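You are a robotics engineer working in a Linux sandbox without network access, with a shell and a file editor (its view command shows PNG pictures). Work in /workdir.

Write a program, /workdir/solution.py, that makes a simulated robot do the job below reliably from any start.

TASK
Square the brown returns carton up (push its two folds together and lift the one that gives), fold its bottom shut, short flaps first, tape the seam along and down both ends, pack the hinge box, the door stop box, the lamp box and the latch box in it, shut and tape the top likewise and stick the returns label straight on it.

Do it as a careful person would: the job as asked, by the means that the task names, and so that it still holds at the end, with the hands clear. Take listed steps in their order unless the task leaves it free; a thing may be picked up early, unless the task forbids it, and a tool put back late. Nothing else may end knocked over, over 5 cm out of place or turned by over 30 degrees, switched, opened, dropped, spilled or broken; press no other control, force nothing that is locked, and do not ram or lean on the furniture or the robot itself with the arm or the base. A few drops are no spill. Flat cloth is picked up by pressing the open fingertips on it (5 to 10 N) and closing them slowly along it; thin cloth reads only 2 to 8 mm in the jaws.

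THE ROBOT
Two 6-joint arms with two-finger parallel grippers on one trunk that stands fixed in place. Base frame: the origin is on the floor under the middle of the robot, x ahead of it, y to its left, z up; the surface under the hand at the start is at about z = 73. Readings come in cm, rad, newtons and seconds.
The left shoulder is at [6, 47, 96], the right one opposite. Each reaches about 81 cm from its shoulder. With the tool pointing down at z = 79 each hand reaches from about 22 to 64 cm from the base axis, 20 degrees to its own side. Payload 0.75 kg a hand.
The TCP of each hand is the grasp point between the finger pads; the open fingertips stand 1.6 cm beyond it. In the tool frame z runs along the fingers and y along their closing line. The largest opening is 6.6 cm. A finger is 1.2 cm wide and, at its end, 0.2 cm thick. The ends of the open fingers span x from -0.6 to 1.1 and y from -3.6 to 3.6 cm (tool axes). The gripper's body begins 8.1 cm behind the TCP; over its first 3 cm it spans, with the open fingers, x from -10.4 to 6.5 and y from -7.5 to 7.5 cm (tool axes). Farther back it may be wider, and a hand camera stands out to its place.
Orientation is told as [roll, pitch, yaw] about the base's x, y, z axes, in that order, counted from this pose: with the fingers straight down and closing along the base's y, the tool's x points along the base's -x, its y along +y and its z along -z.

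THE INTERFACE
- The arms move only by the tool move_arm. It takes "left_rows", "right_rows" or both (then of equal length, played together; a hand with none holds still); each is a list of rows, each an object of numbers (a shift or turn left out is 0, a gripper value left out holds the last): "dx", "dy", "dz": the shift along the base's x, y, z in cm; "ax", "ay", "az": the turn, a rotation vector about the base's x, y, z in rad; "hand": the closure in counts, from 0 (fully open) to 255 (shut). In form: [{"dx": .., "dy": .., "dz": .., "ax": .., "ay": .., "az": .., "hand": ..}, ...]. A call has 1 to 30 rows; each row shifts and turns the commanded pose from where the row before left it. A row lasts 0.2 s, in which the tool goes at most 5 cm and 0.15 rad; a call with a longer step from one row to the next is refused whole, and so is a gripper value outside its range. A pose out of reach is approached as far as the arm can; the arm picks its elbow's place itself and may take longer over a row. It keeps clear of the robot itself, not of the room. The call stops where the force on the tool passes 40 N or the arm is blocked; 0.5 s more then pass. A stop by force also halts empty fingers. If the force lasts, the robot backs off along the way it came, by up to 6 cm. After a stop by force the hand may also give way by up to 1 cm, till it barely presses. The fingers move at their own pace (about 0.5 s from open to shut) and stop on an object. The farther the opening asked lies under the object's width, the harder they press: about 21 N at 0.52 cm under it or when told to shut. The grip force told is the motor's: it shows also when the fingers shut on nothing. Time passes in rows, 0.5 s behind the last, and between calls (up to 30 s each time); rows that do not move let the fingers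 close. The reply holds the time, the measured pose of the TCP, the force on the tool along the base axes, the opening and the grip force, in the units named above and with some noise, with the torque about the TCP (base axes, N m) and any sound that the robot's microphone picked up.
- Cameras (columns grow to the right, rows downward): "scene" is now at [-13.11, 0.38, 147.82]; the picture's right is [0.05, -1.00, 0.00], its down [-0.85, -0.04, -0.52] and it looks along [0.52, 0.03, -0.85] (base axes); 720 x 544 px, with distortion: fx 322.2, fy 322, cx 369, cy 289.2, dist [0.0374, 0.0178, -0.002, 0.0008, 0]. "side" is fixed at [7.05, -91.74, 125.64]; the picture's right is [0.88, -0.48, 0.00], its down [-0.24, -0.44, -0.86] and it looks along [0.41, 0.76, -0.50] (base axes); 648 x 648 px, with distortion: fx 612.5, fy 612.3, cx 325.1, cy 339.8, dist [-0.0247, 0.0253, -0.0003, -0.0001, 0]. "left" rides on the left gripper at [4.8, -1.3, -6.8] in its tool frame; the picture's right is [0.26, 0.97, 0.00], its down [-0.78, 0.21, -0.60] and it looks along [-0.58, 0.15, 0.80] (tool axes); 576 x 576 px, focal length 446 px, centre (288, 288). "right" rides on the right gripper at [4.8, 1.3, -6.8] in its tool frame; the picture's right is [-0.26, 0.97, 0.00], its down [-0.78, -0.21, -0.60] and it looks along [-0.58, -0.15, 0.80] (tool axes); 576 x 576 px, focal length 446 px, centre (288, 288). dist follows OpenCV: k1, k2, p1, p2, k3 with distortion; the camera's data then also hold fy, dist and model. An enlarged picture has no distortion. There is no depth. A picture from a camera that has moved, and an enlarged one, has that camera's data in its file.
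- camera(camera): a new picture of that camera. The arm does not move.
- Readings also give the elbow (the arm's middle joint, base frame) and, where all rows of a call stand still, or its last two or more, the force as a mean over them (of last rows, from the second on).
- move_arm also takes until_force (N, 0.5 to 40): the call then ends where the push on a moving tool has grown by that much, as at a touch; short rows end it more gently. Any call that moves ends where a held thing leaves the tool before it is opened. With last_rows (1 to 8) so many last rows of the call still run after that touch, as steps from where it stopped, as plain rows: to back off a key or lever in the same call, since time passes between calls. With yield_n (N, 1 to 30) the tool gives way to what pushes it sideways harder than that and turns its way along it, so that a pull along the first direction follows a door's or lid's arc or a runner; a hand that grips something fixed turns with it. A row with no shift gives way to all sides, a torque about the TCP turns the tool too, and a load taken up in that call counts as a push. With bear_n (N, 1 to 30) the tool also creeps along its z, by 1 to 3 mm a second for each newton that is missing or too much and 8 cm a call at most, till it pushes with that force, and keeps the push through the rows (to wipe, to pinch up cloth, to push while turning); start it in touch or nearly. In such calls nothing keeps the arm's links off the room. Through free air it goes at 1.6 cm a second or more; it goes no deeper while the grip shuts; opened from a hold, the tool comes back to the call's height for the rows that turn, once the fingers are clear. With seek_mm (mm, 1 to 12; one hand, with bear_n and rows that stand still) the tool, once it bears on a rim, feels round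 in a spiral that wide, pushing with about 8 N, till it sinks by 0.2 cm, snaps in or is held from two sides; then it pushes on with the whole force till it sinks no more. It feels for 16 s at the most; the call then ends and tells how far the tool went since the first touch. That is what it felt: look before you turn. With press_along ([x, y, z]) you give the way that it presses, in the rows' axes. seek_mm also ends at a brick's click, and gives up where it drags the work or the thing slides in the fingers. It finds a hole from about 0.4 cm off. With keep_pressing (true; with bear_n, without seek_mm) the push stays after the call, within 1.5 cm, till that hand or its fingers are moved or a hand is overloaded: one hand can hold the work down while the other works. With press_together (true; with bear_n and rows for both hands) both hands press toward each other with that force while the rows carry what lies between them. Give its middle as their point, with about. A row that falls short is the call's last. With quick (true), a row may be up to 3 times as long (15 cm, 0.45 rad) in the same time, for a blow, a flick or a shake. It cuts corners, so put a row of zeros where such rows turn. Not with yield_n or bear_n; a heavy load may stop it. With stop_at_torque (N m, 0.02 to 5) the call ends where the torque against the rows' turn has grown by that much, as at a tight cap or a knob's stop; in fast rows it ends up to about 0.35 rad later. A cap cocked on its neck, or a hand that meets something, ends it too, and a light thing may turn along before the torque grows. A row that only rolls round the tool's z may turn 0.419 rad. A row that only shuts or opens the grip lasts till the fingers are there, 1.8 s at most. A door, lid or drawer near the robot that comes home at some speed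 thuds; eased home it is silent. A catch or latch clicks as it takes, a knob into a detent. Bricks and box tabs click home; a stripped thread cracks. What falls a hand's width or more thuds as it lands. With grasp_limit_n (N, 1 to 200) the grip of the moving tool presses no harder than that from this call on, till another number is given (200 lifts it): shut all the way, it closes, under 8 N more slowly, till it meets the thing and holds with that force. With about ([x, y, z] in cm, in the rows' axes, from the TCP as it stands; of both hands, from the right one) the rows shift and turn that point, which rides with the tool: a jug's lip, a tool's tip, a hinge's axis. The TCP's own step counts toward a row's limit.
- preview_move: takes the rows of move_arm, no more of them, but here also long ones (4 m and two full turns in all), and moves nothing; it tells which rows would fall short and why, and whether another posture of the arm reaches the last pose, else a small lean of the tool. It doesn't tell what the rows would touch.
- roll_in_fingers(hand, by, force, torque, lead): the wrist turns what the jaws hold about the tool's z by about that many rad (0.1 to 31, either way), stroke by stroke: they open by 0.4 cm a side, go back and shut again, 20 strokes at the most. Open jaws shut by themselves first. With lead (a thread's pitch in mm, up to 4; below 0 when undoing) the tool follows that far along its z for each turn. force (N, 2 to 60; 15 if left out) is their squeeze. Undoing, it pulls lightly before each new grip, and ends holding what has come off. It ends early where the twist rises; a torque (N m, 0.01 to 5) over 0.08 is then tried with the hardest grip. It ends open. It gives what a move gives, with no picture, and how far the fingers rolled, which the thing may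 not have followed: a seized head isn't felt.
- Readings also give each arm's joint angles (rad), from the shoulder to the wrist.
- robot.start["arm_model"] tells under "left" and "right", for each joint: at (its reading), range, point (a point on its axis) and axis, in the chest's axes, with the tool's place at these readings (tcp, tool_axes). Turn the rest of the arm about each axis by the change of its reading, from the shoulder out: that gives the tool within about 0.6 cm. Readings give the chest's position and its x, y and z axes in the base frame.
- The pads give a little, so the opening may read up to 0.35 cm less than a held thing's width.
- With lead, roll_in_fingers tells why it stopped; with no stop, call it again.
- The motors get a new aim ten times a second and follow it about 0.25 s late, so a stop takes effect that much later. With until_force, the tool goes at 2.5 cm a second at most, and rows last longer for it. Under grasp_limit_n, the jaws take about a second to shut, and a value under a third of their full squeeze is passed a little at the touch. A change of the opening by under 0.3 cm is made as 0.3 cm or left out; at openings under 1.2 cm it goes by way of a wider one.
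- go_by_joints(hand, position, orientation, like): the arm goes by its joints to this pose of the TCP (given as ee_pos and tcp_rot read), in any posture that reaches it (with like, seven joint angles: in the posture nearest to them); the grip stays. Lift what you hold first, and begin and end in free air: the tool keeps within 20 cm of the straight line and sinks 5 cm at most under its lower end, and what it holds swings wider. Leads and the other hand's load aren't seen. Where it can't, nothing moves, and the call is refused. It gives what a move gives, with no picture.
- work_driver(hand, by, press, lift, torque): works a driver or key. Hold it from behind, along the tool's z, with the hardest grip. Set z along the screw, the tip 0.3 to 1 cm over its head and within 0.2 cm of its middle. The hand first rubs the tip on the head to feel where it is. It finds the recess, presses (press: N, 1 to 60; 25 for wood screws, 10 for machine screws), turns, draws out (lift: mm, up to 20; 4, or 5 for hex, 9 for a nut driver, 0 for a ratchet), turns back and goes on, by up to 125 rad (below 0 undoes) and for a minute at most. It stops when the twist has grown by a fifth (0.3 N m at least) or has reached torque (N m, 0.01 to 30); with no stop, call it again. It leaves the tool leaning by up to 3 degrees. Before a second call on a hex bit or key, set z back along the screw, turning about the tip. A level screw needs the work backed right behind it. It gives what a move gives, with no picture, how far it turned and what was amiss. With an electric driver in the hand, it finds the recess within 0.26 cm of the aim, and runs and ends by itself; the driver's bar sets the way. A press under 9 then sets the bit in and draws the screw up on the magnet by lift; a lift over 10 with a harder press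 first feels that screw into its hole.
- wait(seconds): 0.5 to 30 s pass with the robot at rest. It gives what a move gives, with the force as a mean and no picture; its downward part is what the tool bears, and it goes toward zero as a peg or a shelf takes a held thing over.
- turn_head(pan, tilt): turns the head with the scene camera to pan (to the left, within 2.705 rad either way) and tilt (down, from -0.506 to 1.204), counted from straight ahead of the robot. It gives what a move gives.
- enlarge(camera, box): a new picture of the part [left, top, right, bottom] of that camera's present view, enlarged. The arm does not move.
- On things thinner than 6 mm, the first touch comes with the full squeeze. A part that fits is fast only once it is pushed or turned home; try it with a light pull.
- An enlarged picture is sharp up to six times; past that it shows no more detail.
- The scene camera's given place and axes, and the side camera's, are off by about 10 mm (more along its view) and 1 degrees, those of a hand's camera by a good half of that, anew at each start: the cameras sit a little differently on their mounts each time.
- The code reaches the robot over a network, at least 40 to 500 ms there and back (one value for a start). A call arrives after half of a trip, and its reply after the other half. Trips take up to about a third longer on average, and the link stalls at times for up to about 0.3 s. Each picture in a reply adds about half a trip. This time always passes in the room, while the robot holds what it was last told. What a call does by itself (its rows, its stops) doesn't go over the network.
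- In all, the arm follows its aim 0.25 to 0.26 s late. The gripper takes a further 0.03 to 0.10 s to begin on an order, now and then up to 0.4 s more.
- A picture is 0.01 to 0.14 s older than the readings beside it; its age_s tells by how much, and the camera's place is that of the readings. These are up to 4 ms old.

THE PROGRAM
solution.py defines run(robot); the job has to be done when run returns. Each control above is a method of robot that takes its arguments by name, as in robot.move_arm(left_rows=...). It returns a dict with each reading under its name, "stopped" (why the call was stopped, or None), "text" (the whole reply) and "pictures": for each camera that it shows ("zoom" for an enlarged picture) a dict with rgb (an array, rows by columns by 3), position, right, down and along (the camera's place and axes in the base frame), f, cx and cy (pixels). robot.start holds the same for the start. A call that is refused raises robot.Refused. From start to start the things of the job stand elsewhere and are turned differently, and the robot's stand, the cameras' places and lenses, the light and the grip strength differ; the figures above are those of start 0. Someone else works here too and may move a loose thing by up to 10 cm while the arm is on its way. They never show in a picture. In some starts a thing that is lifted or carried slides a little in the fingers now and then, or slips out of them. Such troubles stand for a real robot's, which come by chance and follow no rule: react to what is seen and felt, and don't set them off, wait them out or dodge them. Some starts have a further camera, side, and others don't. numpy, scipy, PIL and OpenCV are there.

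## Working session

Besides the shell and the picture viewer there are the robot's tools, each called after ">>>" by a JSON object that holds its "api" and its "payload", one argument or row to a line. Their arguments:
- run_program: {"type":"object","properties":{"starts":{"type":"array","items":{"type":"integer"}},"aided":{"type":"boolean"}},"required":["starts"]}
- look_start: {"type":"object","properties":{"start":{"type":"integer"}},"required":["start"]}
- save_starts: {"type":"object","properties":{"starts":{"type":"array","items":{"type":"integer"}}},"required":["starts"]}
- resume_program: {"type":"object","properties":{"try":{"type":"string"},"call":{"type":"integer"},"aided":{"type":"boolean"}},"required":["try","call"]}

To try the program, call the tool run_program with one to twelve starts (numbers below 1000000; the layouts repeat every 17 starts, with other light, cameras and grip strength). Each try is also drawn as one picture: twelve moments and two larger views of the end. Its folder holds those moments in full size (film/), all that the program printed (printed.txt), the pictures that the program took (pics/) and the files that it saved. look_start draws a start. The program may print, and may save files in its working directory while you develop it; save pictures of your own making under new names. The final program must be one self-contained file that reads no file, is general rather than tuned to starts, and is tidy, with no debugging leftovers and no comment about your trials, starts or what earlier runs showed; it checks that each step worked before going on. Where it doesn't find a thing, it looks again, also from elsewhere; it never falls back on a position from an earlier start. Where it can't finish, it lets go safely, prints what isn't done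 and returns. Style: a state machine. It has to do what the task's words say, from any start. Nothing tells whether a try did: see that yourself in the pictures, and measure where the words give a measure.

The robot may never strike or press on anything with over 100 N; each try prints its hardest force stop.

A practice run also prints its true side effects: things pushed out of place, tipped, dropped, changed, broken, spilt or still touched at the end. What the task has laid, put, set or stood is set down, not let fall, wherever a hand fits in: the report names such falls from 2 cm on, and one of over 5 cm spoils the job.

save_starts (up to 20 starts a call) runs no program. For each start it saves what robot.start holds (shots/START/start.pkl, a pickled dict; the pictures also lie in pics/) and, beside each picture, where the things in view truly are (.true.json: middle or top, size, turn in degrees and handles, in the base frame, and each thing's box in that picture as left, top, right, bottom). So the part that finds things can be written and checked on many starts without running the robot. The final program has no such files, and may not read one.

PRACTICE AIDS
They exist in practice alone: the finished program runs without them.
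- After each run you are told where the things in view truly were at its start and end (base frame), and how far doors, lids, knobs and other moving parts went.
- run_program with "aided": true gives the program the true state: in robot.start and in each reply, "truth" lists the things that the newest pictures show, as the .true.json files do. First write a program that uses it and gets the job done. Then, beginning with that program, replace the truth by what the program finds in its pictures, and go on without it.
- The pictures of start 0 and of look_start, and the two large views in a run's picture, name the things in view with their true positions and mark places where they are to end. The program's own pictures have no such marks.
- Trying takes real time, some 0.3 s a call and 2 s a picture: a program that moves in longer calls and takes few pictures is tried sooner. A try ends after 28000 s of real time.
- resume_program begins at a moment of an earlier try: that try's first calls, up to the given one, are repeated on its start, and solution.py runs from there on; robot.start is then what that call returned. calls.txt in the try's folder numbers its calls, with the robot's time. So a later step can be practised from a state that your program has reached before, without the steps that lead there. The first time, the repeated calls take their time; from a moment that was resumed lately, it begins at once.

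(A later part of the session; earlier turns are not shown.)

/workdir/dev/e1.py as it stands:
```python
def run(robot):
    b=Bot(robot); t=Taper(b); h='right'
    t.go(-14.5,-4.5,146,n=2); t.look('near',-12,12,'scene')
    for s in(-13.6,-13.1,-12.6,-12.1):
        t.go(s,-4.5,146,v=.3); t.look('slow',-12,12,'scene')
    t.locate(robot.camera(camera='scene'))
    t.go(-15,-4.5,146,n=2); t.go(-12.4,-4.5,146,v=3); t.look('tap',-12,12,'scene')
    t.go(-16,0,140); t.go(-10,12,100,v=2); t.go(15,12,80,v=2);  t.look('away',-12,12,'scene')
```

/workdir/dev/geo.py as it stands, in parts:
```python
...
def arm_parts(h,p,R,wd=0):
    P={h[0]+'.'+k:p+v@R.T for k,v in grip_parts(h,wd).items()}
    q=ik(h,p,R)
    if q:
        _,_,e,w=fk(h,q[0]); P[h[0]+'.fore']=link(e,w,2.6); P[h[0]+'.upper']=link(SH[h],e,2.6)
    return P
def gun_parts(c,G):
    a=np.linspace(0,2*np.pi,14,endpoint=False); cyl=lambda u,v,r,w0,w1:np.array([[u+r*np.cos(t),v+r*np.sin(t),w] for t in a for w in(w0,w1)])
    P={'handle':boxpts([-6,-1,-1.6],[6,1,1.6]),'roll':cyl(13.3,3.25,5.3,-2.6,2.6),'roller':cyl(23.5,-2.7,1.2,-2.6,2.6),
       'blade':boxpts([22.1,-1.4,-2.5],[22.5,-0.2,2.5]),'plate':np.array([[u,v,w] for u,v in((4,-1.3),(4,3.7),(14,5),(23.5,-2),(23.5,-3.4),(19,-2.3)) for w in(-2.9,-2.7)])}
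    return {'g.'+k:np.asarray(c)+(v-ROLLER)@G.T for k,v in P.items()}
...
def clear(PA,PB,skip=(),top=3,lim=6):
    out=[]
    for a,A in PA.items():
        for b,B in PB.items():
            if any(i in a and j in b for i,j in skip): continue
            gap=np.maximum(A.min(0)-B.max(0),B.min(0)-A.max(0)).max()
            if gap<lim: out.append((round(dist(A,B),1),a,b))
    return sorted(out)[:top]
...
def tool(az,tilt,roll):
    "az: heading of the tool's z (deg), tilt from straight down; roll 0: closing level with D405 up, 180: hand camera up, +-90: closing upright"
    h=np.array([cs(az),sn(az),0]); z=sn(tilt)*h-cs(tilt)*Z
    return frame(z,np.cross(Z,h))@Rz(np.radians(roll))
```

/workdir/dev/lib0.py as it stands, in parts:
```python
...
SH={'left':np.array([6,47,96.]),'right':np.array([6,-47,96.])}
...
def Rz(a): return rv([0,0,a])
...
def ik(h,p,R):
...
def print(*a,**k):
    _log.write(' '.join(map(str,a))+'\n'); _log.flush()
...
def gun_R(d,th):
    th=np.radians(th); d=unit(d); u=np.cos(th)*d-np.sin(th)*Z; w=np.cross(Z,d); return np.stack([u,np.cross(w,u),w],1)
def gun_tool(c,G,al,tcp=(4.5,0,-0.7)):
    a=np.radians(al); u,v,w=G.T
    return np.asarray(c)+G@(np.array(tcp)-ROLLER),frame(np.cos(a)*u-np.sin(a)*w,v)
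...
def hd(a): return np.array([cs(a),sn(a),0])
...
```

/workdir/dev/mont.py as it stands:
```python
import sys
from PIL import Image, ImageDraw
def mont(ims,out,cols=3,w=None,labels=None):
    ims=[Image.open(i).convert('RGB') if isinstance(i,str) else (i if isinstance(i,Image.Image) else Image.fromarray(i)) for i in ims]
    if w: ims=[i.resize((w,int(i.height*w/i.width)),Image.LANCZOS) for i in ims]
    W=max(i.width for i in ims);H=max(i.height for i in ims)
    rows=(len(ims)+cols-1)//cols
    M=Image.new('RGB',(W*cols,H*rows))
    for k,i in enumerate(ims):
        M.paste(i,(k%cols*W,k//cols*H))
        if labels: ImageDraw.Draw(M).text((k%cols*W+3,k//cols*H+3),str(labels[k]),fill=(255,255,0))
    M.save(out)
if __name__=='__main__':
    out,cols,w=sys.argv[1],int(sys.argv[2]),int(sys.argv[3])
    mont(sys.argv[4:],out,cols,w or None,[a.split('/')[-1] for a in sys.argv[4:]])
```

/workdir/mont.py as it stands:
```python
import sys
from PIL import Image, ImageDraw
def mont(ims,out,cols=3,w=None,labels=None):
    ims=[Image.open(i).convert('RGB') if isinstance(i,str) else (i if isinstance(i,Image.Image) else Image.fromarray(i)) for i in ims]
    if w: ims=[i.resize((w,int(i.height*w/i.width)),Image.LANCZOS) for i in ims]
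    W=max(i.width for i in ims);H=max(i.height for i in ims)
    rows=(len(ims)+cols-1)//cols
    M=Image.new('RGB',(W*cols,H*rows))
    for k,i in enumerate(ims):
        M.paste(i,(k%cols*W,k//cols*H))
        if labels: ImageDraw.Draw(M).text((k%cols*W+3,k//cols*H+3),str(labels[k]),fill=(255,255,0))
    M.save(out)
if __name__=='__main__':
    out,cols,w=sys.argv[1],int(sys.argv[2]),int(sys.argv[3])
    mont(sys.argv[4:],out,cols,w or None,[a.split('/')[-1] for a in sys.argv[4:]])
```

```bash
cd /workdir; cat dev/lib0.py; cat dev/mk.py; cat last.sh
```

```text
import numpy as np, cv2, json, pickle
from scipy.spatial.transform import Rotation as Rot
np.set_printoptions(precision=2,suppress=True,linewidth=200)
DOWN=np.diag([-1.,1,-1])
def rv(v): return Rot.from_rotvec(v).as_matrix()
def rpy2R(r): return Rot.from_euler('xyz',r).as_matrix()@DOWN
def R2rpy(R): return Rot.from_matrix(R@DOWN).as_euler('xyz')
def unit(v):
    v=np.asarray(v,float); return v/np.linalg.norm(v)
def pose(r,h): return np.array(r[h+'_ee_pos']),rpy2R(r[h+'_tcp_rot'])
def show(r,tag=''):
    s=f"{tag} t={r['t']} stop={r['stopped']}"
    for h in('left','right'):
        s+=f"\n   {h[0]} p{r[h+'_ee_pos']} r{r[h+'_tcp_rot']} F{r[h+'_force']} T{r[h+'_ft_torque']} w{r[h+'_gripper_width']} g{r[h+'_grasp_force']}"
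    print(s)
def proj(c,P):
    P=np.atleast_2d(P)-c['position']
    x=P@c['right'];y=P@c['down'];z=P@c['along']
    x=x/z;y=y/z
    if 'dist' in c:
        k1,k2,p1,p2,k3=c['dist'];r2=x*x+y*y;g=1+k1*r2+k2*r2*r2+k3*r2**3
        x,y=x*g+2*p1*x*y+p2*(r2+2*x*x),y*g+p1*(r2+2*y*y)+2*p2*x*y
    return np.stack([c['f']*x+c['cx'],c.get('fy',c['f'])*y+c['cy']],-1)
def zoom(robot,cam,P,rad,c=None):
    c=c or robot.start['pictures'][cam]
    uv=proj(c,P)[0]; s=c['f']*rad/np.linalg.norm(np.array(P)-c['position'])
    H,W=c['rgb'].shape[:2]
    return robot.enlarge(camera=cam,box=[int(max(0,uv[0]-s)),int(max(0,uv[1]-s)),int(min(W,uv[0]+s)),int(min(H,uv[1]+s))])
def s1(r,h,tag=''):
    print(f"{tag} t={r['t']} {h[0]} p{r[h+'_ee_pos']} r{r[h+'_tcp_rot']} F{r[h+'_force']} T{r[h+'_ft_torque']} w{r[h+'_gripper_width']} g{r[h+'_grasp_force']} {(r['stopped'] or '')[11:75]}")
SH={'left':np.array([6,47,96.]),'right':np.array([6,-47,96.])}
QLO=np.array([-3.05,-1.81,0.035,-3.05,-1.83,-3.05]);QHI=np.array([3.05,1.22,3.10,3.05,2.19,3.05])
def Rz(a): return rv([0,0,a])
def Ry(a): return rv([0,a,0])
def Rx(a): return rv([a,0,0])
def fk(h,q):
    s=1 if h=='right' else -1
    A=Rz(s*q[0])@Ry(q[1]); e=SH[h]+A@[6,0,30.]
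    B=A@Ry(q[2]); w=e+B@[0,0,30.]
    R=B@Rz(s*q[3])@Ry(q[4])@Rz(s*q[5])
    return w+20*R[:,2],R,e,w
def ik(h,p,R):
    s=1 if h=='right' else -1
    w=np.asarray(p)-20*R[:,2]-SH[h]; d=np.linalg.norm(w); L=30.594
    if d>L+30-0.02: return []
    q1=np.arctan2(w[1],w[0]); el=np.arctan2(np.hypot(w[0],w[1]),w[2])
    q2=el-np.arccos(np.clip((L*L+d*d-900)/(2*L*d),-1,1))-0.1974
    q3=np.pi-np.arccos(np.clip((L*L+900-d*d)/(2*L*30),-1,1))+0.1974
    M=(Rz(q1)@Ry(q2+q3)).T@R
    out=[]
    for sg in(1,-1):
        q5=sg*np.arccos(np.clip(M[2,2],-1,1))
        q4=np.arctan2(sg*M[1,2],sg*M[0,2]); q6=np.arctan2(sg*M[2,1],-sg*M[2,0])
        q=np.array([s*q1,q2,q3,s*q4,q5,s*q6])
        if (q>QLO).all() and (q<QHI).all(): out.append(q)
    return out
def q6(r,h): return np.delete(np.array(r[h+'_joint angles']),2)
def frame(z,y):
    z=unit(z); y=np.asarray(y,float); y=unit(y-z*(y@z)); return np.stack([np.cross(y,z),y,z],1)
def lg(R): return Rot.from_matrix(R).as_rotvec()
class Bot:
    def __init__(s,robot):
        s.robot=robot; r=robot.start
        if 'left_ee_pos' not in r: r=robot.wait(seconds=0.5)
        s.r=r; s.cmd={h:pose(r,h) for h in SH}; s.side=None; s.verbose=True
        if 'CMD0' in globals(): s.cmd={h:(np.array(p),Rot.from_matrix(R).as_matrix()) for h,(p,R) in CMD0.items()}
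    def pose(s,h): return pose(s.r,h)
    def rows(s,h,way,v,w):
        p,R=s.cmd[h]; out=[]
        for p1,R1 in way:
            p1=p if p1 is None else np.asarray(p1,float); R1=R if R1 is None else R1
            a=lg(R1@R.T); n=max(1,int(np.ceil(max(np.linalg.norm(p1-p)/v,np.linalg.norm(a)/w)-1e-6)))
            out.append((p1-p,a,n)); p,R=p1,R1
        return out
    def move(s,left=None,right=None,v=2.5,w=0.1,tag='',still=0,**kw):
        ways={h:x for h,x in(('left',left),('right',right)) if x is not None}
        ways={h:([x] if isinstance(x,tuple) else x) for h,x in ways.items()}
        seg={h:s.rows(h,x,v,w) for h,x in ways.items()}
        m=max(len(x) for x in seg.values()); rows={h:[] for h in seg}
        for i in range(m):
            n=max(x[i][2] for x in seg.values() if i<len(x))
            for h,x in seg.items():
                d,a=(x[i][0],x[i][1]) if i<len(x) else (np.zeros(3),np.zeros(3))
                rows[h]+=[np.r_[d/n,a/n]]*n
        for h in rows: rows[h]+=[np.zeros(6)]*still
        N=len(next(iter(rows.values())))
        for i in range(0,N,30):
            s.r=s.robot.move_arm(**{h+'_rows':[dict(zip(('dx','dy','dz','ax','ay','az'),map(float,x))) for x in rr[i:i+30]] for h,rr in rows.items()},**kw)
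            for h,rr in rows.items():
                p,R=s.cmd[h]
                for x in rr[i:i+30]: p=p+x[:3]; R=rv(x[3:])@R
                s.cmd[h]=(p,R)
                if s.r['stopped'] or 'bear_n' in kw or 'yield_n' in kw: s.cmd[h]=s.pose(h)
            s.note()
            if s.r['stopped']: break
        if s.verbose:
            for h in rows: s1(s.r,h,tag)
            ex=[l for l in s.r['text'].split('\n') if not l.startswith(('t:','left_','right_','chest','head','left joints','right joints','stopped'))]
            if ex: print('    !',ex)
        return s.r['stopped']
    def by(s,h,d,**kw): return s.move(**{h:(s.cmd[h][0]+np.asarray(d,float),None)},**kw)
    def go(s,h,p,R,q=None,tag='go'):
        kw={} if q is None else {'like':[float(x) for x in np.insert(q,2,0)]}
        s.r=s.robot.go_by_joints(hand=h,position=[float(x) for x in p],orientation=[float(x) for x in R2rpy(R)],**kw)
        s.cmd[h]=(np.array(p,float),R)
        if s.r['stopped']: s.cmd[h]=s.pose(h)
        s.note()
        if s.verbose: s1(s.r,h,tag)
    def note(s):
        with open('hist.pkl','ab') as f: pickle.dump((dict(s.cmd),{k:v for k,v in s.r.items() if k not in('pictures','text')}),f)
    def reach(s,left=None,right=None,tol=0.2,n=3,**kw):
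        goal={h:x for h,x in(('left',left),('right',right)) if x is not None}
        vb=s.verbose; s.verbose=False; s.move(**goal,**kw)
        for i in range(n):
            fix={h:(s.cmd[h][0]+p-s.pose(h)[0],None) for h,(p,R) in goal.items() if np.linalg.norm(p-s.pose(h)[0])>tol}
            if not fix: break
            s.move(**fix)
        s.verbose=vb
        for h in goal:
            if vb: s1(s.r,h,kw.get('tag','')+f' reach{i} {s.pose(h)[0]-goal[h][0]}')
    def track(s,h,way,tol=.5,n=3,lim=(3,1.5),v=1.5,off=None,tag='track'):
        "way: (pose, force); closed loop on the measured place"
        vb=s.verbose; s.verbose=False; off=np.zeros(3) if off is None else off
        for (p,R),F in way:
            for i in range(n):
                c=give(h,(p,R),F); st=s.move(**{h:(c[0]+off,c[1])},v=v)
                err=p-s.pose(h)[0]; off=off+.8*err
                off[:2]*=min(1,lim[0]/(np.linalg.norm(off[:2])+1e-9)); off[2]=np.clip(off[2],-lim[1],lim[1])
                if np.linalg.norm(err)<tol: break
            s1(s.r,h,f'{tag} {i} err{err} off{off}')
        s.verbose=vb; return off
    def grip(s,h,c,n=1,**kw):
        s.r=s.robot.move_arm(**{h+'_rows':[{'hand':c}]*n},**kw)
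        if s.verbose: s1(s.r,h,'grip')
    def wait(s,t=0.5): s.r=s.robot.wait(seconds=t)
    def snap(s,P=None,rad=20,cam='side'):
        if P is None: return s.robot.camera(camera=cam)
        if cam=='side':
            if s.side is None: s.side=s.robot.start.get('pictures',{}).get('side') or s.robot.camera(camera='side')['pictures']['side']
            c=s.side
        else:
            if getattr(s,'scene',None) is None: s.scene=s.robot.camera(camera='scene')['pictures']['scene']
            c=s.scene
        return zoom(s.robot,cam,P,rad,c)
def tr(r,names=None):
    T={t['name'].replace('brown returns carton','C'):t for t in r.get('truth',[])}
    out=[]
    for n,t in T.items():
        if names and not any(k in n for k in names): continue
        if 'moves' in t: out.append(''.join(w[0].upper() if i==0 else w[0] for i,w in enumerate(n[2:].split()[:2]))+f":{t['now']:.0f}")
        elif 'inside' not in n: out.append(f"{n}:{t['centre']} y{t['yaw']} t{t['tilt']} z{t['foot_top_z']} {t.get('handles','')}")
    print('   T',' '.join(sorted(out))); return T
_log=open('log.txt','w')
def print(*a,**k):
    _log.write(' '.join(map(str,a))+'\n'); _log.flush()
X,Y,Z=np.eye(3)
ROLLER=np.array([23.35,-3.3,0])
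def gun_R(d,th):
    th=np.radians(th); d=unit(d); u=np.cos(th)*d-np.sin(th)*Z; w=np.cross(Z,d); return np.stack([u,np.cross(w,u),w],1)
def gun_tool(c,G,al,tcp=(4.5,0,-0.7)):
    a=np.radians(al); u,v,w=G.T
    return np.asarray(c)+G@(np.array(tcp)-ROLLER),frame(np.cos(a)*u-np.sin(a)*w,v)
def tip(pt,R): return np.asarray(pt,float)-1.6*R[:,2],R
def sn(a): return np.sin(np.radians(a))
def cs(a): return np.cos(np.radians(a))
def ftip(pt,R,side,wd=6.6): return np.asarray(pt,float)-1.6*R[:,2]-side*wd/2*R[:,1],R
def tool(az,tilt,roll):
    h=np.array([cs(az),sn(az),0]); z=sn(tilt)*h-cs(tilt)*Z
    return frame(z,np.cross(Z,h))@Rz(np.radians(roll))
def cart(T):
    C=np.array(T['C']['centre']); C[2]=73; e=Rz(np.radians(T['C']['yaw']))@X
    return C,e,np.cross(Z,e),T['C']['yaw']
def tru(r): return {t['name'].replace('brown returns carton','C'):t for t in r.get('truth',[])}
def ang(r):
    T=tru(r)
    for k in('C left wall','C right wall'):
        if k in T: return T[k]['now']
    return 180-T['C back wall']['now'] if 'C back wall' in T else None
def bye(robot): robot.turn_head(pan=2.5,tilt=-0.4)
def follow(h,q,poses):
    "smallest distance to a joint limit along the path from posture q; None where it cannot be followed"
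    m=9; p,R=fk(h,q)[:2]
    for p1,R1 in poses:
        a=lg(R1@R.T); n=int(max(np.linalg.norm(p1-p)/1.5,np.linalg.norm(a)/0.05))+1
        for f in np.arange(1,n+1)/n:
            s=ik(h,p+(p1-p)*f,rv(a*f)@R)
            if not s: return None
            q1=min(s,key=lambda x:abs(x-q).max())
            if abs(q1-q).max()>0.9: return None
            q=q1; m=min(m,(q-QLO).min(),(QHI-q).min())
        p,R=p1,R1
    return m
def gop(b,h,poses,tag='gop'):
    c=[(follow(h,q,poses[1:]),i,q) for i,q in enumerate(ik(h,*poses[0]))]
    print(tag,h,[(m if m is None else round(m,2),q) for m,i,q in c])
    c=[x for x in c if x[0] is not None]
    b.go(h,*poses[0],q=max(c)[2],tag=tag)
def dump(r):
    for n,t in tru(r).items():
        if n[0]=='C': print('     ',n,{k:v for k,v in t.items() if k not in('name','box','moves','shut_open','size')})
def stand(r):
    "standing carton from the truth: corners L, A, R, B on the bench, wall angle"
    T=tru(r); th=ang(r)
    C=np.array(T['C']['centre']); e=Rz(np.radians(T['C']['yaw']))@X
    for k in('C front bottom flap','C back bottom flap'):
        if k in T: a=np.array(T[k]['axis']); a[2]=0; e=unit(a)*np.sign(a@e)
    up=T['C inside']['top'][2]>C[2]
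    m=np.cross(Z,e)*(1 if up else -1); C=C*[1,1,0]+.17*m; d=cs(th)*e+sn(th)*m
    return C-12*e,C+12*e,C+12*e+17*d,C-12*e+17*d,th,e,m
def azi(v): return np.degrees(np.arctan2(v[1],v[0]))
def hd(a): return np.array([cs(a),sn(a),0])
KJ=np.array([85,270,200,55,75,22.])
def jac(h,q,pt=None):
    s=1 if h=='right' else -1
    A=Rz(s*q[0]); A2=A@Ry(q[1]); B=A2@Ry(q[2]); C=B@Rz(s*q[3]); p,R,e,w=fk(h,q); pt=p if pt is None else pt
    ax=[s*Z,A@Y,A@Y,s*B@Z,C@Y,s*R@Z]; o=[SH[h],SH[h],e,w,w,w]
    return np.array([np.r_[np.cross(a,(pt-x)/100),a] for a,x in zip(ax,o)]).T
def give(h,pose,F,pt=None):
    "command that makes the hand push with F (at pt) while it stands at pose"
    p,R=pose; q=ik(h,p,R)
    if not q: return pose
    d=jac(h,q[0])@((jac(h,q[0],pt)[:3].T@np.asarray(F,float))/KJ)
    return p+100*d[:3],rv(d[3:])@R
def jpath(h,q0,q1,step=0.12):
    n=int(abs(q1-q0).max()/step)+1
    return [fk(h,q0+(q1-q0)*f)[:2] for f in np.arange(1,n+1)/n]
def gunpose(r):
    t=tru(r).get('blue tape gun')
    return None if t is None else (np.array(t['centre']),np.array(t['handles'][0]),t['yaw'],t['tilt'])
from scipy.optimize import least_squares
def gunframe(r,G0,cl=(9.35,1.8,0)):
    c,h,yaw,tilt=gunpose(r)
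    def f(x):
        G=rv(x)@G0; u=G[:,0]
        return np.r_[(G@cl-(c-h))/.06,(np.degrees(np.arccos(G[2,2]))-tilt)/.4,(u[1]*cs(yaw)-u[0]*sn(yaw))/.01,x/.15]
    G=rv(least_squares(f,np.zeros(3)).x)@G0
    return h+G@ROLLER,G
class Gun:
    "roller place and gun axes in the tool frame"
    def __init__(s,b,al=39.5,tcp=(4.5,0,.8)):
        s.b=b; p,R=gun_tool(np.zeros(3),np.eye(3),al,tcp); R=R@Rz(np.pi); s.c=-R.T@p; s.G=R.T
    def see(s,r):
        p,R=s.b.pose('right'); return gunframe(r,R@s.G)
    def cal(s,r):
        p,R=s.b.pose('right'); c,G=s.see(r); s.c=R.T@(c-p); s.G=R.T@G
    def tool(s,c,G):
        R=G@s.G.T; return c-R@s.c,R
    def now(s):
        p,R=s.b.pose('right'); return p+R@s.c,R@s.G
class Taper:
    def __init__(s,b,top=91.8):
        robot=b.robot; s.b=b; r0=b.snap(); s.g=Gun(b); s.top=top; s.off=[np.zeros(3),np.zeros(3)]
        r=robot.camera(camera='scene'); s.g.cal(r if gunpose(r) else r0); s.locate(r)
        p,R=b.pose('right'); pc,Rc=b.cmd['right']; s.off=[pc+Rc@s.g.c-p-R@s.g.c,lg(Rc@R.T)]
    def locate(s,r):
        L,A,R_,B,th,e,m=stand(r); s.Cc=(L+R_)/2; s.e=e; s.m=m; s.F=np.stack([e,m,Z])
    def P(s,a,t,z): return s.Cc+a*s.e+t*s.m+(s.top+z)*Z
    def look(s,tag,a=12,rad=11,cam='side'):
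        r=s.b.snap(s.P(a,0,0),rad,cam); T=tru(r); F=s.F
        if gunpose(r):
            c,G=s.g.see(r); o=s.P(0,0,0)
            print('    ',tag,'roller',F@(c-o),'pred',F@(s.g.now()[0]-o),'th %.0f'%np.degrees(np.arctan2(-G[2,0],G[:,0]@-s.e)),'w',F@G[:,2],'F',F@s.b.r['right_force'],'w',s.b.r['right_gripper_width'])
        tr(r,['C']); return r
    def go(s,a,z,th,Fo=(0,0),n=0,free=(1,1,1),t=0,v=.8):
        c=s.P(a,t,z); G=gun_R(-s.e,th); off=s.off; F=s.F; b=s.b; b.verbose=False
        for i in range(n+1):
            if i:
                c1,G1=s.g.now(); off[0]+=.8*F.T@((F@(c-c1))*free); off[1]+=.8*lg(G@G1.T)
            b.move(right=give('right',s.g.tool(c+off[0],rv(off[1])@G),-Fo[0]*s.e-Fo[1]*Z,c),v=v,w=.05)
            ex=[l for l in b.r['text'].split('\n') if not l.startswith(('t:','left_','right_','chest','head','left joints','right joints'))]
            if ex: print('    !',a,z,th,ex)
        b.verbose=True
# mk.py TRYNUM CALL : solution.py = lib0 + e1, with the commanded poses of that moment
import sys,glob,pickle,numpy as np
head=''
if len(sys.argv)>2:
    d=glob.glob('/workdir/runs/%03d_*'%int(sys.argv[1]))[0]
    t=[float(l.split()[1]) for l in open(d+'/calls.txt') if l.split()[0]==sys.argv[2]][0]
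    f=open(d+'/hist.pkl','rb'); last=None
    while True:
        try: c,r=pickle.load(f)
        except EOFError: break
        if r['t']<=t+0.06: last=c
    if last: head='CMD0='+repr({h:(p.round(3).tolist(),R.round(5).tolist()) for h,(p,R) in last.items()})+'\n'
    else: print('no cmd found')
open('/workdir/solution.py','w').write(open('/workdir/dev/lib0.py').read()+head+open('/workdir/dev/e1.py').read())
#!/bin/bash
# last.sh [cols] [width]: print log of the newest run and montage its pictures
D=$(ls -d runs/* | tail -1); echo $D; date
[ -z "$Q" ] && cut -c1-${W:-200} $(find $D -name log.txt)
python3 -c "import cv2,numpy;cv2.imwrite(\"v/a.png\",numpy.zeros((8,8,3),numpy.uint8))"
F=$(ls $D/pics/*.png | grep "${G:-zoom}"); [ -n "$F" ] && python3 mont.py v/a.png ${1:-4} ${2:-480} $F
```

View /workdir/start0/pics/000_scene.png

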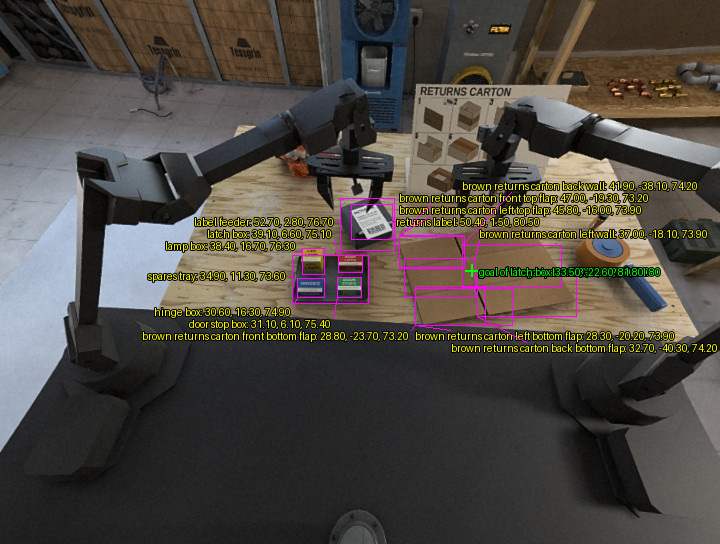

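View /workdir/start0/pics/000_side.png

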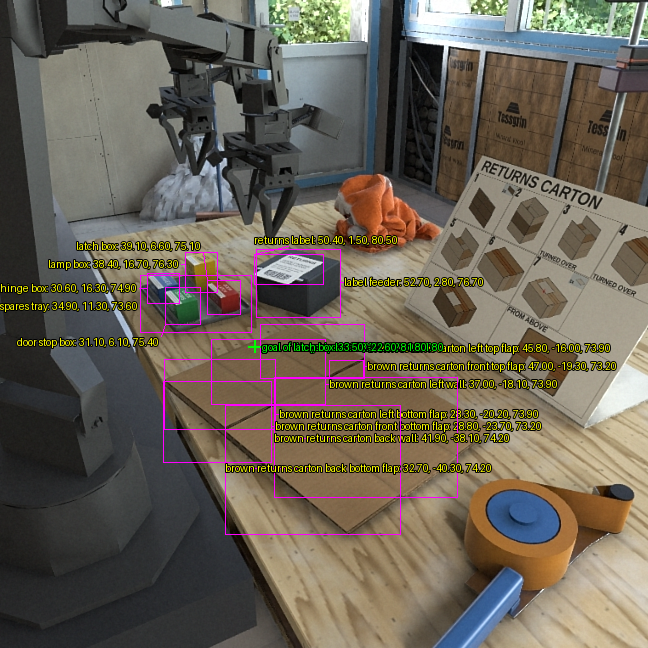

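```bash
cd /workdir; cat dev/geo.py; cat dev/cam.py; cat dev/lay.py; cat dev/p2.py; ls shots/0 shots/0/pics; cat shots/0/pics/*scene.true.json | head -c 5000
```

```text
import numpy as np, cv2, itertools
from scipy.spatial import ConvexHull
import builtins
_src=open('/workdir/dev/lib0.py').read().replace("_log=open('log.txt','w')","").replace("def print(*a,**k):","def _p(*a,**k):")
exec(_src)
def boxpts(lo,hi): return np.array(list(itertools.product(*zip(lo,hi))),float)
def grip_parts(h,wd=0):
    P={}
    for s in(1,-1):
        a=wd/2
        P['f%d'%s]=np.array([[x,s*y,z] for z,xs,ys in((1.6,(-0.5,0.7),(a,a+0.2)),(-5.3,(-2.7,2.7),(a+0.45,a+2.4)),(-8.1,(-2,2),(a+0.6,a+2.4))) for x in xs for y in ys])
    P['rail']=boxpts([-3.6,-7.5,-10.7],[3,7.5,-8.1])
    sg=1 if h=='right' else -1
    P['cam']=np.array([[5.2+dx,sg*1.4+y,-7.9+dz] for dx,dz in((1.3,0),(0,1.3),(-1.3,0),(0,-1.3)) for y in(-1.1,1.1)])
    P['d405']=np.array([[x,y,z] for x,z in((-10.4,-9.5),(-11.6,-12),(-7,-14.5),(-4,-14),(-4,-11.5)) for y in(-2.2,2.2)])
    P['wrist']=boxpts([-3.3,-3.3,-21.5],[3.3,3.3,-10.7])
    return P
def link(a,b,r):
    d=unit(b-a); s=unit(np.cross(d,[0,0,1.])) if abs(d[2])<.99 else X; t=np.cross(d,s)
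    return np.array([p+i*r*s+j*r*t for p in(a,b) for i in(-1,1) for j in(-1,1)])
def arm_parts(h,p,R,wd=0):
    P={h[0]+'.'+k:p+v@R.T for k,v in grip_parts(h,wd).items()}
    q=ik(h,p,R)
    if q:
        _,_,e,w=fk(h,q[0]); P[h[0]+'.fore']=link(e,w,2.6); P[h[0]+'.upper']=link(SH[h],e,2.6)
    return P
def gun_parts(c,G):
    a=np.linspace(0,2*np.pi,14,endpoint=False); cyl=lambda u,v,r,w0,w1:np.array([[u+r*np.cos(t),v+r*np.sin(t),w] for t in a for w in(w0,w1)])
    P={'handle':boxpts([-6,-1,-1.6],[6,1,1.6]),'roll':cyl(13.3,3.25,5.3,-2.6,2.6),'roller':cyl(23.5,-2.7,1.2,-2.6,2.6),
       'blade':boxpts([22.1,-1.4,-2.5],[22.5,-0.2,2.5]),'plate':np.array([[u,v,w] for u,v in((4,-1.3),(4,3.7),(14,5),(23.5,-2),(23.5,-3.4),(19,-2.3)) for w in(-2.9,-2.7)])}
    return {'g.'+k:np.asarray(c)+(v-ROLLER)@G.T for k,v in P.items()}
def obb(c,size,yaw): return np.asarray(c)+boxpts(-np.array(size)/2,np.array(size)/2)@Rz(np.radians(yaw)).T
def dist(A,B):
    "distance between two convex hulls (Gilbert iterations), 0 when they overlap"
    v=A.mean(0)-B.mean(0)
    for _ in range(80):
        w=A[np.argmin(A@v)]-B[np.argmax(B@v)]; d=v-w; dd=d@d
        if v@v<1e-4 : return 0.
        if v@d<=2e-3*(v@v) or dd<1e-9: break
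        v=v-min(1,(v@d)/dd)*d
    n=unit(v); return max(0.,(A@n).min()-(B@n).max())
def clear(PA,PB,skip=(),top=3,lim=6):
    out=[]
    for a,A in PA.items():
        for b,B in PB.items():
            if any(i in a and j in b for i,j in skip): continue
            gap=np.maximum(A.min(0)-B.max(0),B.min(0)-A.max(0)).max()
            if gap<lim: out.append((round(dist(A,B),1),a,b))
    return sorted(out)[:top]
WORLD={'table':boxpts([22,-75,68],[100,55,73]),'plat':boxpts([-20,-62,70],[17,62,83.3])}
def draw(parts,az,el,centre=(38,-20,90),s=6,size=(520,460)):
    f=-np.array([cs(el)*cs(az),cs(el)*sn(az),sn(el)]); r=unit(np.cross(f,Z)); d=np.cross(f,r)
    im=np.full((size[1],size[0],3),255,np.uint8); zb=np.full(im.shape[:2],1e9); yy,xx=np.mgrid[:size[1],:size[0]]
    col={'l':(90,160,90),'r':(100,120,200),'g':(230,140,40),'c':(190,150,100),'t':(235,225,200),'p':(120,120,120)}
    for k,V in parts.items():
        H=ConvexHull(V,qhull_options='QJ'); Q=(V-centre)@np.stack([r,d,f],1); Q[:,:2]=Q[:,:2]*s+np.array(size)/2
        for t,eq in zip(H.simplices,H.equations):
            if eq[:3]@f>=-1e-3: continue
            m=np.zeros(zb.shape,np.uint8); cv2.fillConvexPoly(m,np.round(Q[t,:2]).astype(np.int32),1)
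            try: co=np.linalg.solve(np.c_[Q[t,:2],np.ones(3)],Q[t,2])
            except Exception: continue
            z=np.clip(co[0]*xx+co[1]*yy+co[2],Q[t,2].min(),Q[t,2].max()); m=(m>0)&(z<zb); zb[m]=z[m]
            im[m]=np.array(col.get(k[0],(200,80,160)))*(0.65+0.35*eq[:3]@unit([-.4,-.3,.85]))
    return im
def carton_parts(C,e,H=10.1,long=(0,0),short=(0,0),under=False):
    "upright carton; C = middle of its floor; flap angles 0 = straight up, 90 = shut"
    n=np.cross(Z,e); F=np.stack([e,n,Z],1); top=H+(8.5 if under else 0); P={}
    for s in(1,-1):
        P['c.lw%d'%s]=boxpts([-12,s*8.5-.17,0],[12,s*8.5+.17,top]); P['c.sw%d'%s]=boxpts([s*12-.17,-8.5,0],[s*12+.17,8.5,top-.3])
        a=long[s<0]; P['c.lf%d'%s]=np.array([[x,s*(8.5-l*sn(a)+t*cs(a)),top+l*cs(a)+t*sn(a)] for x in(-11.8,11.8) for l in(0,8.5) for t in(-.17,.17)])
        a=short[s<0]; P['c.sf%d'%s]=np.array([[s*(12-l*sn(a)+t*cs(a)),y,top-.35+l*cs(a)+t*sn(a)] for y in(-8.1,8.1) for l in(0,8.5) for t in(-.17,.17)])
    return {k:np.asarray(C)+v@F.T for k,v in P.items()}
def slab(o,a,b,t=0.17):
    nn=unit(np.cross(a,b)); return np.array([o+i*a+j*b+k*t*nn for i in(0,1) for j in(0,1) for k in(-1,1)])
def carton(C,e,n,th=90,**fl):
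    "C = middle of the front wall, e left->right, n bottom->top; flaps Lb,Rb,Fb,Bb,Lt.. in degrees inward"
    C=np.asarray(C,float); m=np.cross(e,n); d=cs(th)*e+sn(th)*m; di=sn(th)*e-cs(th)*m
    W={'F':(C-12*e,24*e,m,5.05),'B':(C-12*e+17*d,24*e,-m,5.05),'L':(C-12*e,17*d,di,4.7),'R':(C+12*e,17*d,-di,4.7)}; P={}
    for k,(o,a,i,hh) in W.items():
        P['c.%sw'%k]=slab(o-hh*n,a,2*hh*n); u=unit(a)
        for s,t in((-1,'b'),(1,'t')):
            an=fl.get(k+t,0); P['c.'+k+t]=slab(o+s*hh*n+0.35*u,a-0.7*u,8.5*(cs(an)*s*n+sn(an)*i))
    return P
def tool(az,tilt,roll):
    "az: heading of the tool's z (deg), tilt from straight down; roll 0: closing level with D405 up, 180: hand camera up, +-90: closing upright"
    h=np.array([cs(az),sn(az),0]); z=sn(tilt)*h-cs(tilt)*Z
    return frame(z,np.cross(Z,h))@Rz(np.radians(roll))
import numpy as np, json, cv2
from PIL import Image
def load(path):
    c=json.load(open(path.replace('.png','.json')))
    for k in('position','right','down','along','dist'):
        if k in c: c[k]=np.array(c[k],float)
    c['rgb']=np.array(Image.open(path).convert('RGB'))
    return c
def proj(c,P):
    P=np.atleast_2d(P)-c['position']
    x=P@c['right'];y=P@c['down'];z=P@c['along']
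    x=x/z;y=y/z
    if 'dist' in c:
        k1,k2,p1,p2,k3=c['dist'];r2=x*x+y*y;g=1+k1*r2+k2*r2*r2+k3*r2**3
        x,y=x*g+2*p1*x*y+p2*(r2+2*x*x),y*g+p1*(r2+2*y*y)+2*p2*x*y
    return np.stack([c['f']*x+c['cx'],c.get('fy',c['f'])*y+c['cy']],-1)
def ray(c,uv):
    uv=np.atleast_2d(np.array(uv,float))
    K=np.array([[c['f'],0,c['cx']],[0,c.get('fy',c['f']),c['cy']],[0,0,1]])
    n=cv2.undistortPoints(uv[:,None],K,c.get('dist',np.zeros(5)))[:,0]
    d=n[:,:1]*c['right']+n[:,1:]*c['down']+c['along']
    return d/np.linalg.norm(d,axis=1,keepdims=True)
def hit(c,uv,z):
    d=ray(c,uv); return c['position']+d*((z-c['position'][2])/d[:,2])[:,None]
def ortho(c,x0,x1,y0,y1,z,s=20):
    xs=np.arange(x1,x0,-1/s);ys=np.arange(y1,y0,-1/s)
    X,Y=np.meshgrid(xs,ys,indexing='ij')
    uv=proj(c,np.stack([X.ravel(),Y.ravel(),np.full(X.size,z)],1)).reshape(*X.shape,2).astype(np.float32)
    return cv2.remap(c['rgb'],uv[...,0],uv[...,1],cv2.INTER_CUBIC)
import json,glob,numpy as np,cv2
from cam import *
from mont import mont
def truth(s):
    T={}
    for f in glob.glob(f'/workdir/shots/{s}/pics/*.true.json'):
        for t in json.load(open(f))['things']: T[t['name'].replace('brown returns carton','C')]=t
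    return T
if __name__=='__main__':
    ims=[]
    for s in range(17):
        c=load(glob.glob(f'/workdir/shots/{s}/pics/*scene.png')[0]); T=truth(s)
        im=ortho(c,12,82,-90,50,73,3.4).copy()
        px=lambda p:(int((50-p[1])*3.4),int((82-p[0])*3.4))
        for r,sh in((62,47),(60,-47)): cv2.circle(im,px((6,sh)),int(r*3.4),(0,255,255),1)
        cv2.drawMarker(im,px((38,-15)),(255,0,0),cv2.MARKER_CROSS,8)
        ims.append(im); C=T.get('C',dict(yaw=0,centre=[0,0])); a=np.radians(C['yaw']); e=np.array([np.cos(a),np.sin(a)]); L=np.array(C['centre'][:2])-12*e
        print(s,'L',L.round(0),'R',(L+41*e).round(0),'yaw',C['yaw'],'dL %.0f'%np.hypot(*(L-[6,47])),'tray',T.get('spares tray',{}).get('centre'),T.get('spares tray',{}).get('yaw'),'lab',T.get('returns label',{}).get('centre'),T.get('returns label',{}).get('yaw'))
    mont(ims,'/workdir/v/a.png',4,476,[str(i) for i in range(17)])
from geo import *
import sys
def gt(c,G,al,flip,tcp=(4.8,0,0)):
    p,R=gun_tool(c,G,al,tcp); return p,(R@Rz(np.pi) if flip else R)
def path(Cc,az,top,th1=70,th2=145):
    d=hd(az); c=lambda s,z:np.array([*Cc,top])+s*d+z*Z
    W=[(-16,-5,th1),(-14,-5,th1),(-14,0,th1),(-12,1.2,th1+5),(0,1.2,100),(12,1.2,th2-15),(13.3,0,th2),(13.3,-5,th2),(15,-5,th2),(15,6,th2-20)]
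    return [(c(s,z),gun_R(d,th)) for s,z,th in W]
if __name__=='__main__':
  for al in (34,):
   for Cc in((38,-18),(42,-18),(38,-23),(42,-23),(40,-28)):
    for az in (90,100,110,120,130,140):
        out=[]
        for top in(91.8,83.6):
            W=path(Cc,az,top); P=[gt(c,G,al,True) for c,G in W]
            m=[follow('right',q,P[1:]) for q in ik('right',*P[0])]; m=[x for x in m if x is not None]
            cl=min((clear({**arm_parts('right',*p,2),**gun_parts(*w)},WORLD,top=1) or [(9,)])[0] for p,w in zip(P,W))
            out.append((float(round(max(m),2)) if m else None,[int(np.linalg.norm(p-20*R[:,2]-SH['right'])) for p,R in (P[0],P[4],P[6],P[9])],float(cl[0])))
        print(al,Cc,az,out)
shots/0:
pics
start.pkl

shots/0/pics:
000_left.json
000_left.png
000_left.true.json
000_right.json
000_right.png
000_right.true.json
000_scene.json
000_scene.png
000_scene.true.json
000_side.json
000_side.png
000_side.true.json
{"time_s": 0.0, "things": [{"name": "brown returns carton", "centre": [37.9, -21.5, 73.2], "size": [24.0, 10.1, 0.4], "yaw": -76.0, "tilt": 0, "foot_top_z": [73.0, 73.3]}, {"name": "hinge box", "centre": [30.6, 16.3, 74.9], "size": [6.4, 4.0, 3.0], "yaw": -87.0, "tilt": 0, "foot_top_z": [73.4, 76.4], "box": [297, 278, 324, 297]}, {"name": "brown returns carton inside", "top": [33.5, -22.6, 81.8], "size": [22.8, 15.8], "yaw": -76.0}, {"name": "door stop box", "centre": [31.1, 6.1, 75.4], "size": [6.0, 4.0, 4.0], "yaw": -87.0, "tilt": 0, "foot_top_z": [73.4, 77.4], "box": [337, 277, 361, 297]}, {"name": "lamp box", "centre": [38.4, 16.7, 76.3], "size": [5.0, 4.4, 5.8], "yaw": -87.0, "tilt": 0, "foot_top_z": [73.4, 79.2], "box": [302, 248, 324, 274]}, {"name": "latch box", "centre": [39.1, 6.6, 75.1], "size": [6.6, 3.6, 3.4], "yaw": -87.0, "tilt": 0, "foot_top_z":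 [73.4, 76.8], "box": [338, 255, 362, 272]}, {"name": "returns label", "centre": [50.4, 1.5, 80.5], "size": [7.6, 11.4, 0.0], "yaw": -61.0, "tilt": 0, "foot_top_z": [80.4, 80.6], "box": [351, 204, 392, 239]}, {"name": "brown returns carton left wall", "centre": [37.0, -18.1, 73.9], "moves": "turns", "axis": [-0.97, -0.23, 0.0], "pivot": [39.0, -26.4, 74.0], "now": 2.0, "shut_open": [90.0, 0.0], "box": [404, 258, 475, 297]}, {"name": "brown returns carton left bottom flap", "centre": [28.3, -20.2, 73.9], "handles": [[25.6, -23.7, 74.0]], "moves": "turns", "axis": [0.23, -0.97, 0.03], "pivot": [32.5, -19.2, 73.9], "now": 0.0, "shut_open": [90.0, 0.0], "box": [415, 286, 485, 325]}, {"name": "brown returns carton front bottom flap", "centre": [28.8, -23.7, 73.2], "handles": [[24.5, -20.8, 73.2]], "moves": "turns", "axis": [-0.23, 0.97, 0.0], "pivot": [33.0, -22.7, 73.2], "now": 0.0, "shut_open": [90.0, 0.0], "box": [415, 288, 512, 325]}, {"name": "brown returns carton left top flap", "centre": [45.8, -16.0, 73.9], "handles": [[49.2, -15.2, 73.9]], "moves": "turns", "axis": [-0.23, 0.97, -0.03], "pivot": [41.6, -17.0, 73.9], "now": 0.0, "shut_open": [90.0, 0.0], "box": [399, 235, 462, 268]}, {"name": "brown returns carton front top flap", "centre": [47.0, -19.3, 73.2], "handles": [[50.4, -18.5, 73.2]], "moves": "turns", "axis": [0.23, -0.97, 0.0], "pivot": [42.8, -20.4, 73.2], "now": 0.0, "shut_open": [90.0, 0.0], "box": [399, 236, 464, 267]}, {"name": "spares tray", "centre": [34.9, 11.3, 73.6], "size": [20.0, 15.0, 1.2], "yaw": -87.0, "tilt": 0, "foot_top_z": [73.0, 74.2], "box": [292, 255, 368, 303]}, {"name": "label feeder", "centre": [52.7, 2.8, 76.7], "size": [12.0, 11.8, 7.5], "yaw": -61.0, "tilt": 0, "foot_top_z": [73.0, 80.5], "box": [340, 198, 394, 250]}, {"name": "brown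 returns carton back wall", "centre": [41.9, -38.1, 74.2], "moves": "turns", "axis": [-0.97, -0.23, 0.0], "pivot": [44.7, -49.7, 74.0], "now": 178.0, "shut_open": [90.0, 0.0], "box": [462, 245, 561, 287]}, {"name": "brown returns carton back bottom flap", "centre": [32.7, -40.3, 74.2], "handles": [[30.3, -44.9, 74.2]], "moves": "turns", "axis": [0.23, -0.97, 0.0], "pivot": [36.9, -39.2, 74.2], "now": 0.0, "shut_open": [90.0, 0.0], "box": [477, 274, 576, 316]}]}
```

```bash
cd /workdir; cat dev/e1.py; cat > dev/p4.py <<'E'
from geo import *
def gt(c,G,al=39.5,tcp=(4.5,0,.8)):
    p,R=gun_tool(c,G,al,tcp); return p,R@Rz(np.pi)
for top in (91.8,83.6):
 for Cc,az in(((36,-25),107),((40,-23),107),((40,-23),115),((40,-23),125),((42,-20),115),((42,-20),125),((42,-24),120)):
    d=hd(az); w=np.cross(Z,d); c=lambda s,z:np.array([*Cc,top])+s*d+z*Z
    W=[(c(s,z),gun_R(d,th)) for s,z,th in((4,1.2,100),(9,1.2,120),(12,1.2,140),(13.3,0,150),(13.3,-5,150),(17,-5,150))]
    RP=[{**arm_parts('right',*gt(*x),2),**gun_parts(*x)} for x in W]
    ok=[round(float(np.linalg.norm(gt(*x)[0]-20*gt(*x)[1][:,2]-SH['right']))) for x in W]
    best=[]
    for s in(10,6):
      for t in(6.5,):
        for ta in(-60,-75,-90,-105):
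          for tl in(40,55,65):
            for ro in(0,90,-90):
                R=tool(ta,tl,ro); p=c(s,0)-t*w-1.6*R[:,2]
                if np.linalg.norm(p-20*R[:,2]-SH['left'])>58.5 or not ik('left',p,R): continue
                LP=arm_parts('left',p,R,0)
                cl=min((clear(LP,x,top=1) or [(9,)])[0] for x in RP)
                best.append((cl,s,t,ta,tl,ro))
    best.sort(key=lambda x:-x[0][0])
    print(top,Cc,az,ok); [print('    ',b) for b in best[:3]]
E
time python3 dev/p4.py 2>&1 | sed 's/np.float64//g'; python3 dev/lay.py
```

```text
def run(robot):
    b=Bot(robot); t=Taper(b); h='right'
    t.go(-14.5,-4.5,146,n=2); t.look('near',-12,12,'scene')
    for s in(-13.6,-13.1,-12.6,-12.1):
        t.go(s,-4.5,146,v=.3); t.look('slow',-12,12,'scene')
    t.locate(robot.camera(camera='scene'))
    t.go(-15,-4.5,146,n=2); t.go(-12.4,-4.5,146,v=3); t.look('tap',-12,12,'scene')
    t.go(-16,0,140); t.go(-10,12,100,v=2); t.go(15,12,80,v=2);  t.look('away',-12,12,'scene')
91.8 (36, -25) 107 [43, 50, 57, 60, 59, 62]
     (((1.9), 'l.cam', 'g.plate'), 10, 6.5, -105, 65, -90)
     (((1.2), 'l.cam', 'g.plate'), 10, 6.5, -105, 55, -90)
     (((0.7), 'l.rail', 'g.plate'), 10, 6.5, -105, 65, 0)
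91.8 (40, -23) 107 [45, 53, 60, 62, 61, 65]
     (((1.3), 'l.fore', 'r.d405'), 10, 6.5, -105, 65, -90)
     (((0.7), 'l.rail', 'g.plate'), 10, 6.5, -105, 65, 0)
     ((0.0, 'l.cam', 'g.plate'), 10, 6.5, -60, 40, 0)
91.8 (40, -23) 115 [44, 50, 56, 58, 57, 60]
     (((3.3), 'l.cam', 'g.plate'), 10, 6.5, -105, 65, -90)
     (((2.5), 'l.cam', 'g.plate'), 10, 6.5, -105, 55, -90)
     (((2.3), 'l.rail', 'g.plate'), 10, 6.5, -105, 65, 0)
91.8 (40, -23) 125 [43, 46, 51, 53, 51, 54]
     (((3.6), 'l.f1', 'g.plate'), 10, 6.5, -105, 65, 90)
     (((3.5), 'l.f-1', 'g.plate'), 10, 6.5, -105, 65, 0)
     (((3.4), 'l.f-1', 'g.plate'), 10, 6.5, -105, 55, -90)
91.8 (42, -20) 115 [47, 53, 59, 61, 60, 63]
     (((3.3), 'l.cam', 'g.plate'), 10, 6.5, -105, 65, -90)
     (((2.5), 'l.cam', 'g.plate'), 10, 6.5, -105, 55, -90)
     (((2.3), 'l.rail', 'g.plate'), 10, 6.5, -105, 65, 0)
91.8 (42, -20) 125 [45, 49, 54, 55, 54, 57]
     (((3.6), 'l.f1', 'g.plate'), 10, 6.5, -105, 65, 90)
     (((3.5), 'l.f-1', 'g.plate'), 10, 6.5, -105, 65, 0)
     (((3.4), 'l.f-1', 'g.plate'), 10, 6.5, -105, 55, -90)
91.8 (42, -24) 120 [44, 48, 53, 55, 53, 56]
     (((3.4), 'l.f-1', 'g.plate'), 10, 6.5, -105, 65, -90)
     (((3.3), 'l.rail', 'g.plate'), 10, 6.5, -105, 65, 0)
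     (((2.7), 'l.d405', 'g.plate'), 10, 6.5, -105, 65, 90)
83.6 (36, -25) 107 [37, 46, 55, 58, 58, 61]
     (((1.9), 'l.cam', 'g.plate'), 10, 6.5, -105, 65, -90)
     (((1.2), 'l.cam', 'g.plate'), 10, 6.5, -105, 55, -90)
     (((0.7), 'l.rail', 'g.plate'), 10, 6.5, -105, 65, 0)
83.6 (40, -23) 107 [40, 49, 57, 61, 60, 64]
     (((1.7), 'l.fore', 'r.d405'), 10, 6.5, -105, 65, -90)
     (((0.7), 'l.rail', 'g.plate'), 10, 6.5, -105, 65, 0)
     ((0.0, 'l.cam', 'g.plate'), 10, 6.5, -60, 40, 0)
83.6 (40, -23) 115 [39, 46, 53, 56, 56, 59]
     (((3.3), 'l.cam', 'g.plate'), 10, 6.5, -105, 65, -90)
     (((2.5), 'l.cam', 'g.plate'), 10, 6.5, -105, 55, -90)
     (((2.3), 'l.rail', 'g.plate'), 10, 6.5, -105, 65, 0)
83.6 (40, -23) 125 [37, 42, 48, 51, 50, 53]
     (((3.6), 'l.f1', 'g.plate'), 10, 6.5, -105, 65, 90)
     (((3.5), 'l.f-1', 'g.plate'), 10, 6.5, -105, 65, 0)
     (((3.4), 'l.f-1', 'g.plate'), 10, 6.5, -105, 55, -90)
83.6 (42, -20) 115 [41, 49, 56, 60, 59, 62]
     (((3.3), 'l.cam', 'g.plate'), 10, 6.5, -105, 65, -90)
     (((2.5), 'l.cam', 'g.plate'), 10, 6.5, -105, 55, -90)
     (((2.3), 'l.rail', 'g.plate'), 10, 6.5, -105, 65, 0)
83.6 (42, -20) 125 [40, 45, 51, 54, 53, 56]
     (((3.9), 'l.f-1', 'g.plate'), 6, 6.5, -105, 65, 0)
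     (((3.7), 'l.f1', 'g.roller'), 6, 6.5, -105, 65, 90)
     (((3.6), 'l.f1', 'g.plate'), 10, 6.5, -105, 65, 90)
83.6 (42, -24) 120 [38, 43, 50, 53, 52, 55]
     (((3.4), 'l.f-1', 'g.plate'), 10, 6.5, -105, 65, -90)
     (((3.3), 'l.rail', 'g.plate'), 10, 6.5, -105, 65, 0)
     (((2.7), 'l.d405', 'g.plate'), 10, 6.5, -105, 65, 90)
0 L [ 35. -10.] R [ 45. -50.] yaw -76.0 dL 64 tray [34.9, 11.3, 73.6] -87.0 lab [50.4, 1.5, 80.5] -61.0
1 L [39. -2.] R [ 36. -42.] yaw -93.0 dL 58 tray [34.8, 13.2, 73.6] 83.0 lab [50.9, 8.3, 80.5] -104.0
2 L [38.  3.] R [ 36. -38.] yaw -93.0 dL 55 tray [34.4, 15.0, 73.6] 3.0 lab [52.4, 18.9, 80.5] -77.0
3 L [ 47. -10.] R [ 47. -51.] yaw -90.0 dL 70 tray [38.4, 13.8, 73.6] -71.0 lab [56.9, 5.7, 80.5] -90.0
4 L [49. -3.] R [ 38. -42.] yaw -106.0 dL 66 tray [34.3, 15.1, 73.6] 8.0 lab [52.4, 7.9, 80.5] -78.0
5 L [47. -9.] R [ 47. -50.] yaw -90.0 dL 69 tray [40.4, 14.9, 73.6] 12.0 lab [59.0, 9.5, 80.5] -65.0
6 L [44. -0.] R [ 44. -42.] yaw -90.0 dL 61 tray [38.7, 13.5, 73.6] -89.0 lab [58.1, 14.8, 80.5] -124.0
7 L [ 43. -13.] R [ 51. -53.] yaw -78.0 dL 70 tray [37.4, 13.0, 73.6] 96.0 lab [51.8, 9.9, 80.5] -83.0
8 L [37.  7.] R [ 41. -34.] yaw -84.0 dL 51 tray [34.3, 26.3, 73.6] 79.0 lab [55.6, 23.1, 80.5] -115.0
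9 L [-12.   0.] R [29.  0.] yaw 0 dL 50 tray [34.7, 14.7, 73.6] -69.0 lab [52.4, 22.3, 80.5] -114.0
10 L [48. -1.] R [ 43. -42.] yaw -96.0 dL 64 tray [36.6, 13.9, 73.6] 117.0 lab [54.8, 13.7, 80.5] -86.0
11 L [ 36. -15.] R [ 53. -52.] yaw -65.0 dL 69 tray [33.0, 10.9, 73.6] 85.0 lab [49.1, 4.7, 80.5] -69.0
12 L [47. -5.] R [ 43. -46.] yaw -96.0 dL 66 tray [35.3, 10.3, 73.6] -99.0 lab [54.4, 10.2, 80.5] -107.0
13 L [54. -4.] R [ 42. -44.] yaw -107.0 dL 70 tray [39.9, 21.4, 73.6] 90.0 lab [57.8, 10.4, 80.5] -75.0
14 L [42.  0.] R [ 42. -41.] yaw -90.0 dL 59 tray [36.4, 18.5, 73.6] -95.0 lab [51.9, 15.7, 80.5] -90.0
15 L [45. -3.] R [ 45. -44.] yaw -90.0 dL 63 tray [38.7, 19.2, 73.6] 75.0 lab [58.4, 6.0, 80.5] -90.0
16 L [41.  0.] R [ 51. -39.] yaw -76.0 dL 58 tray [40.3, 29.2, 73.6] -175.0 lab [58.5, 22.5, 80.5] -106.0
real	1m19.954s
user	1m17.290s
sys	0m0.178s
```

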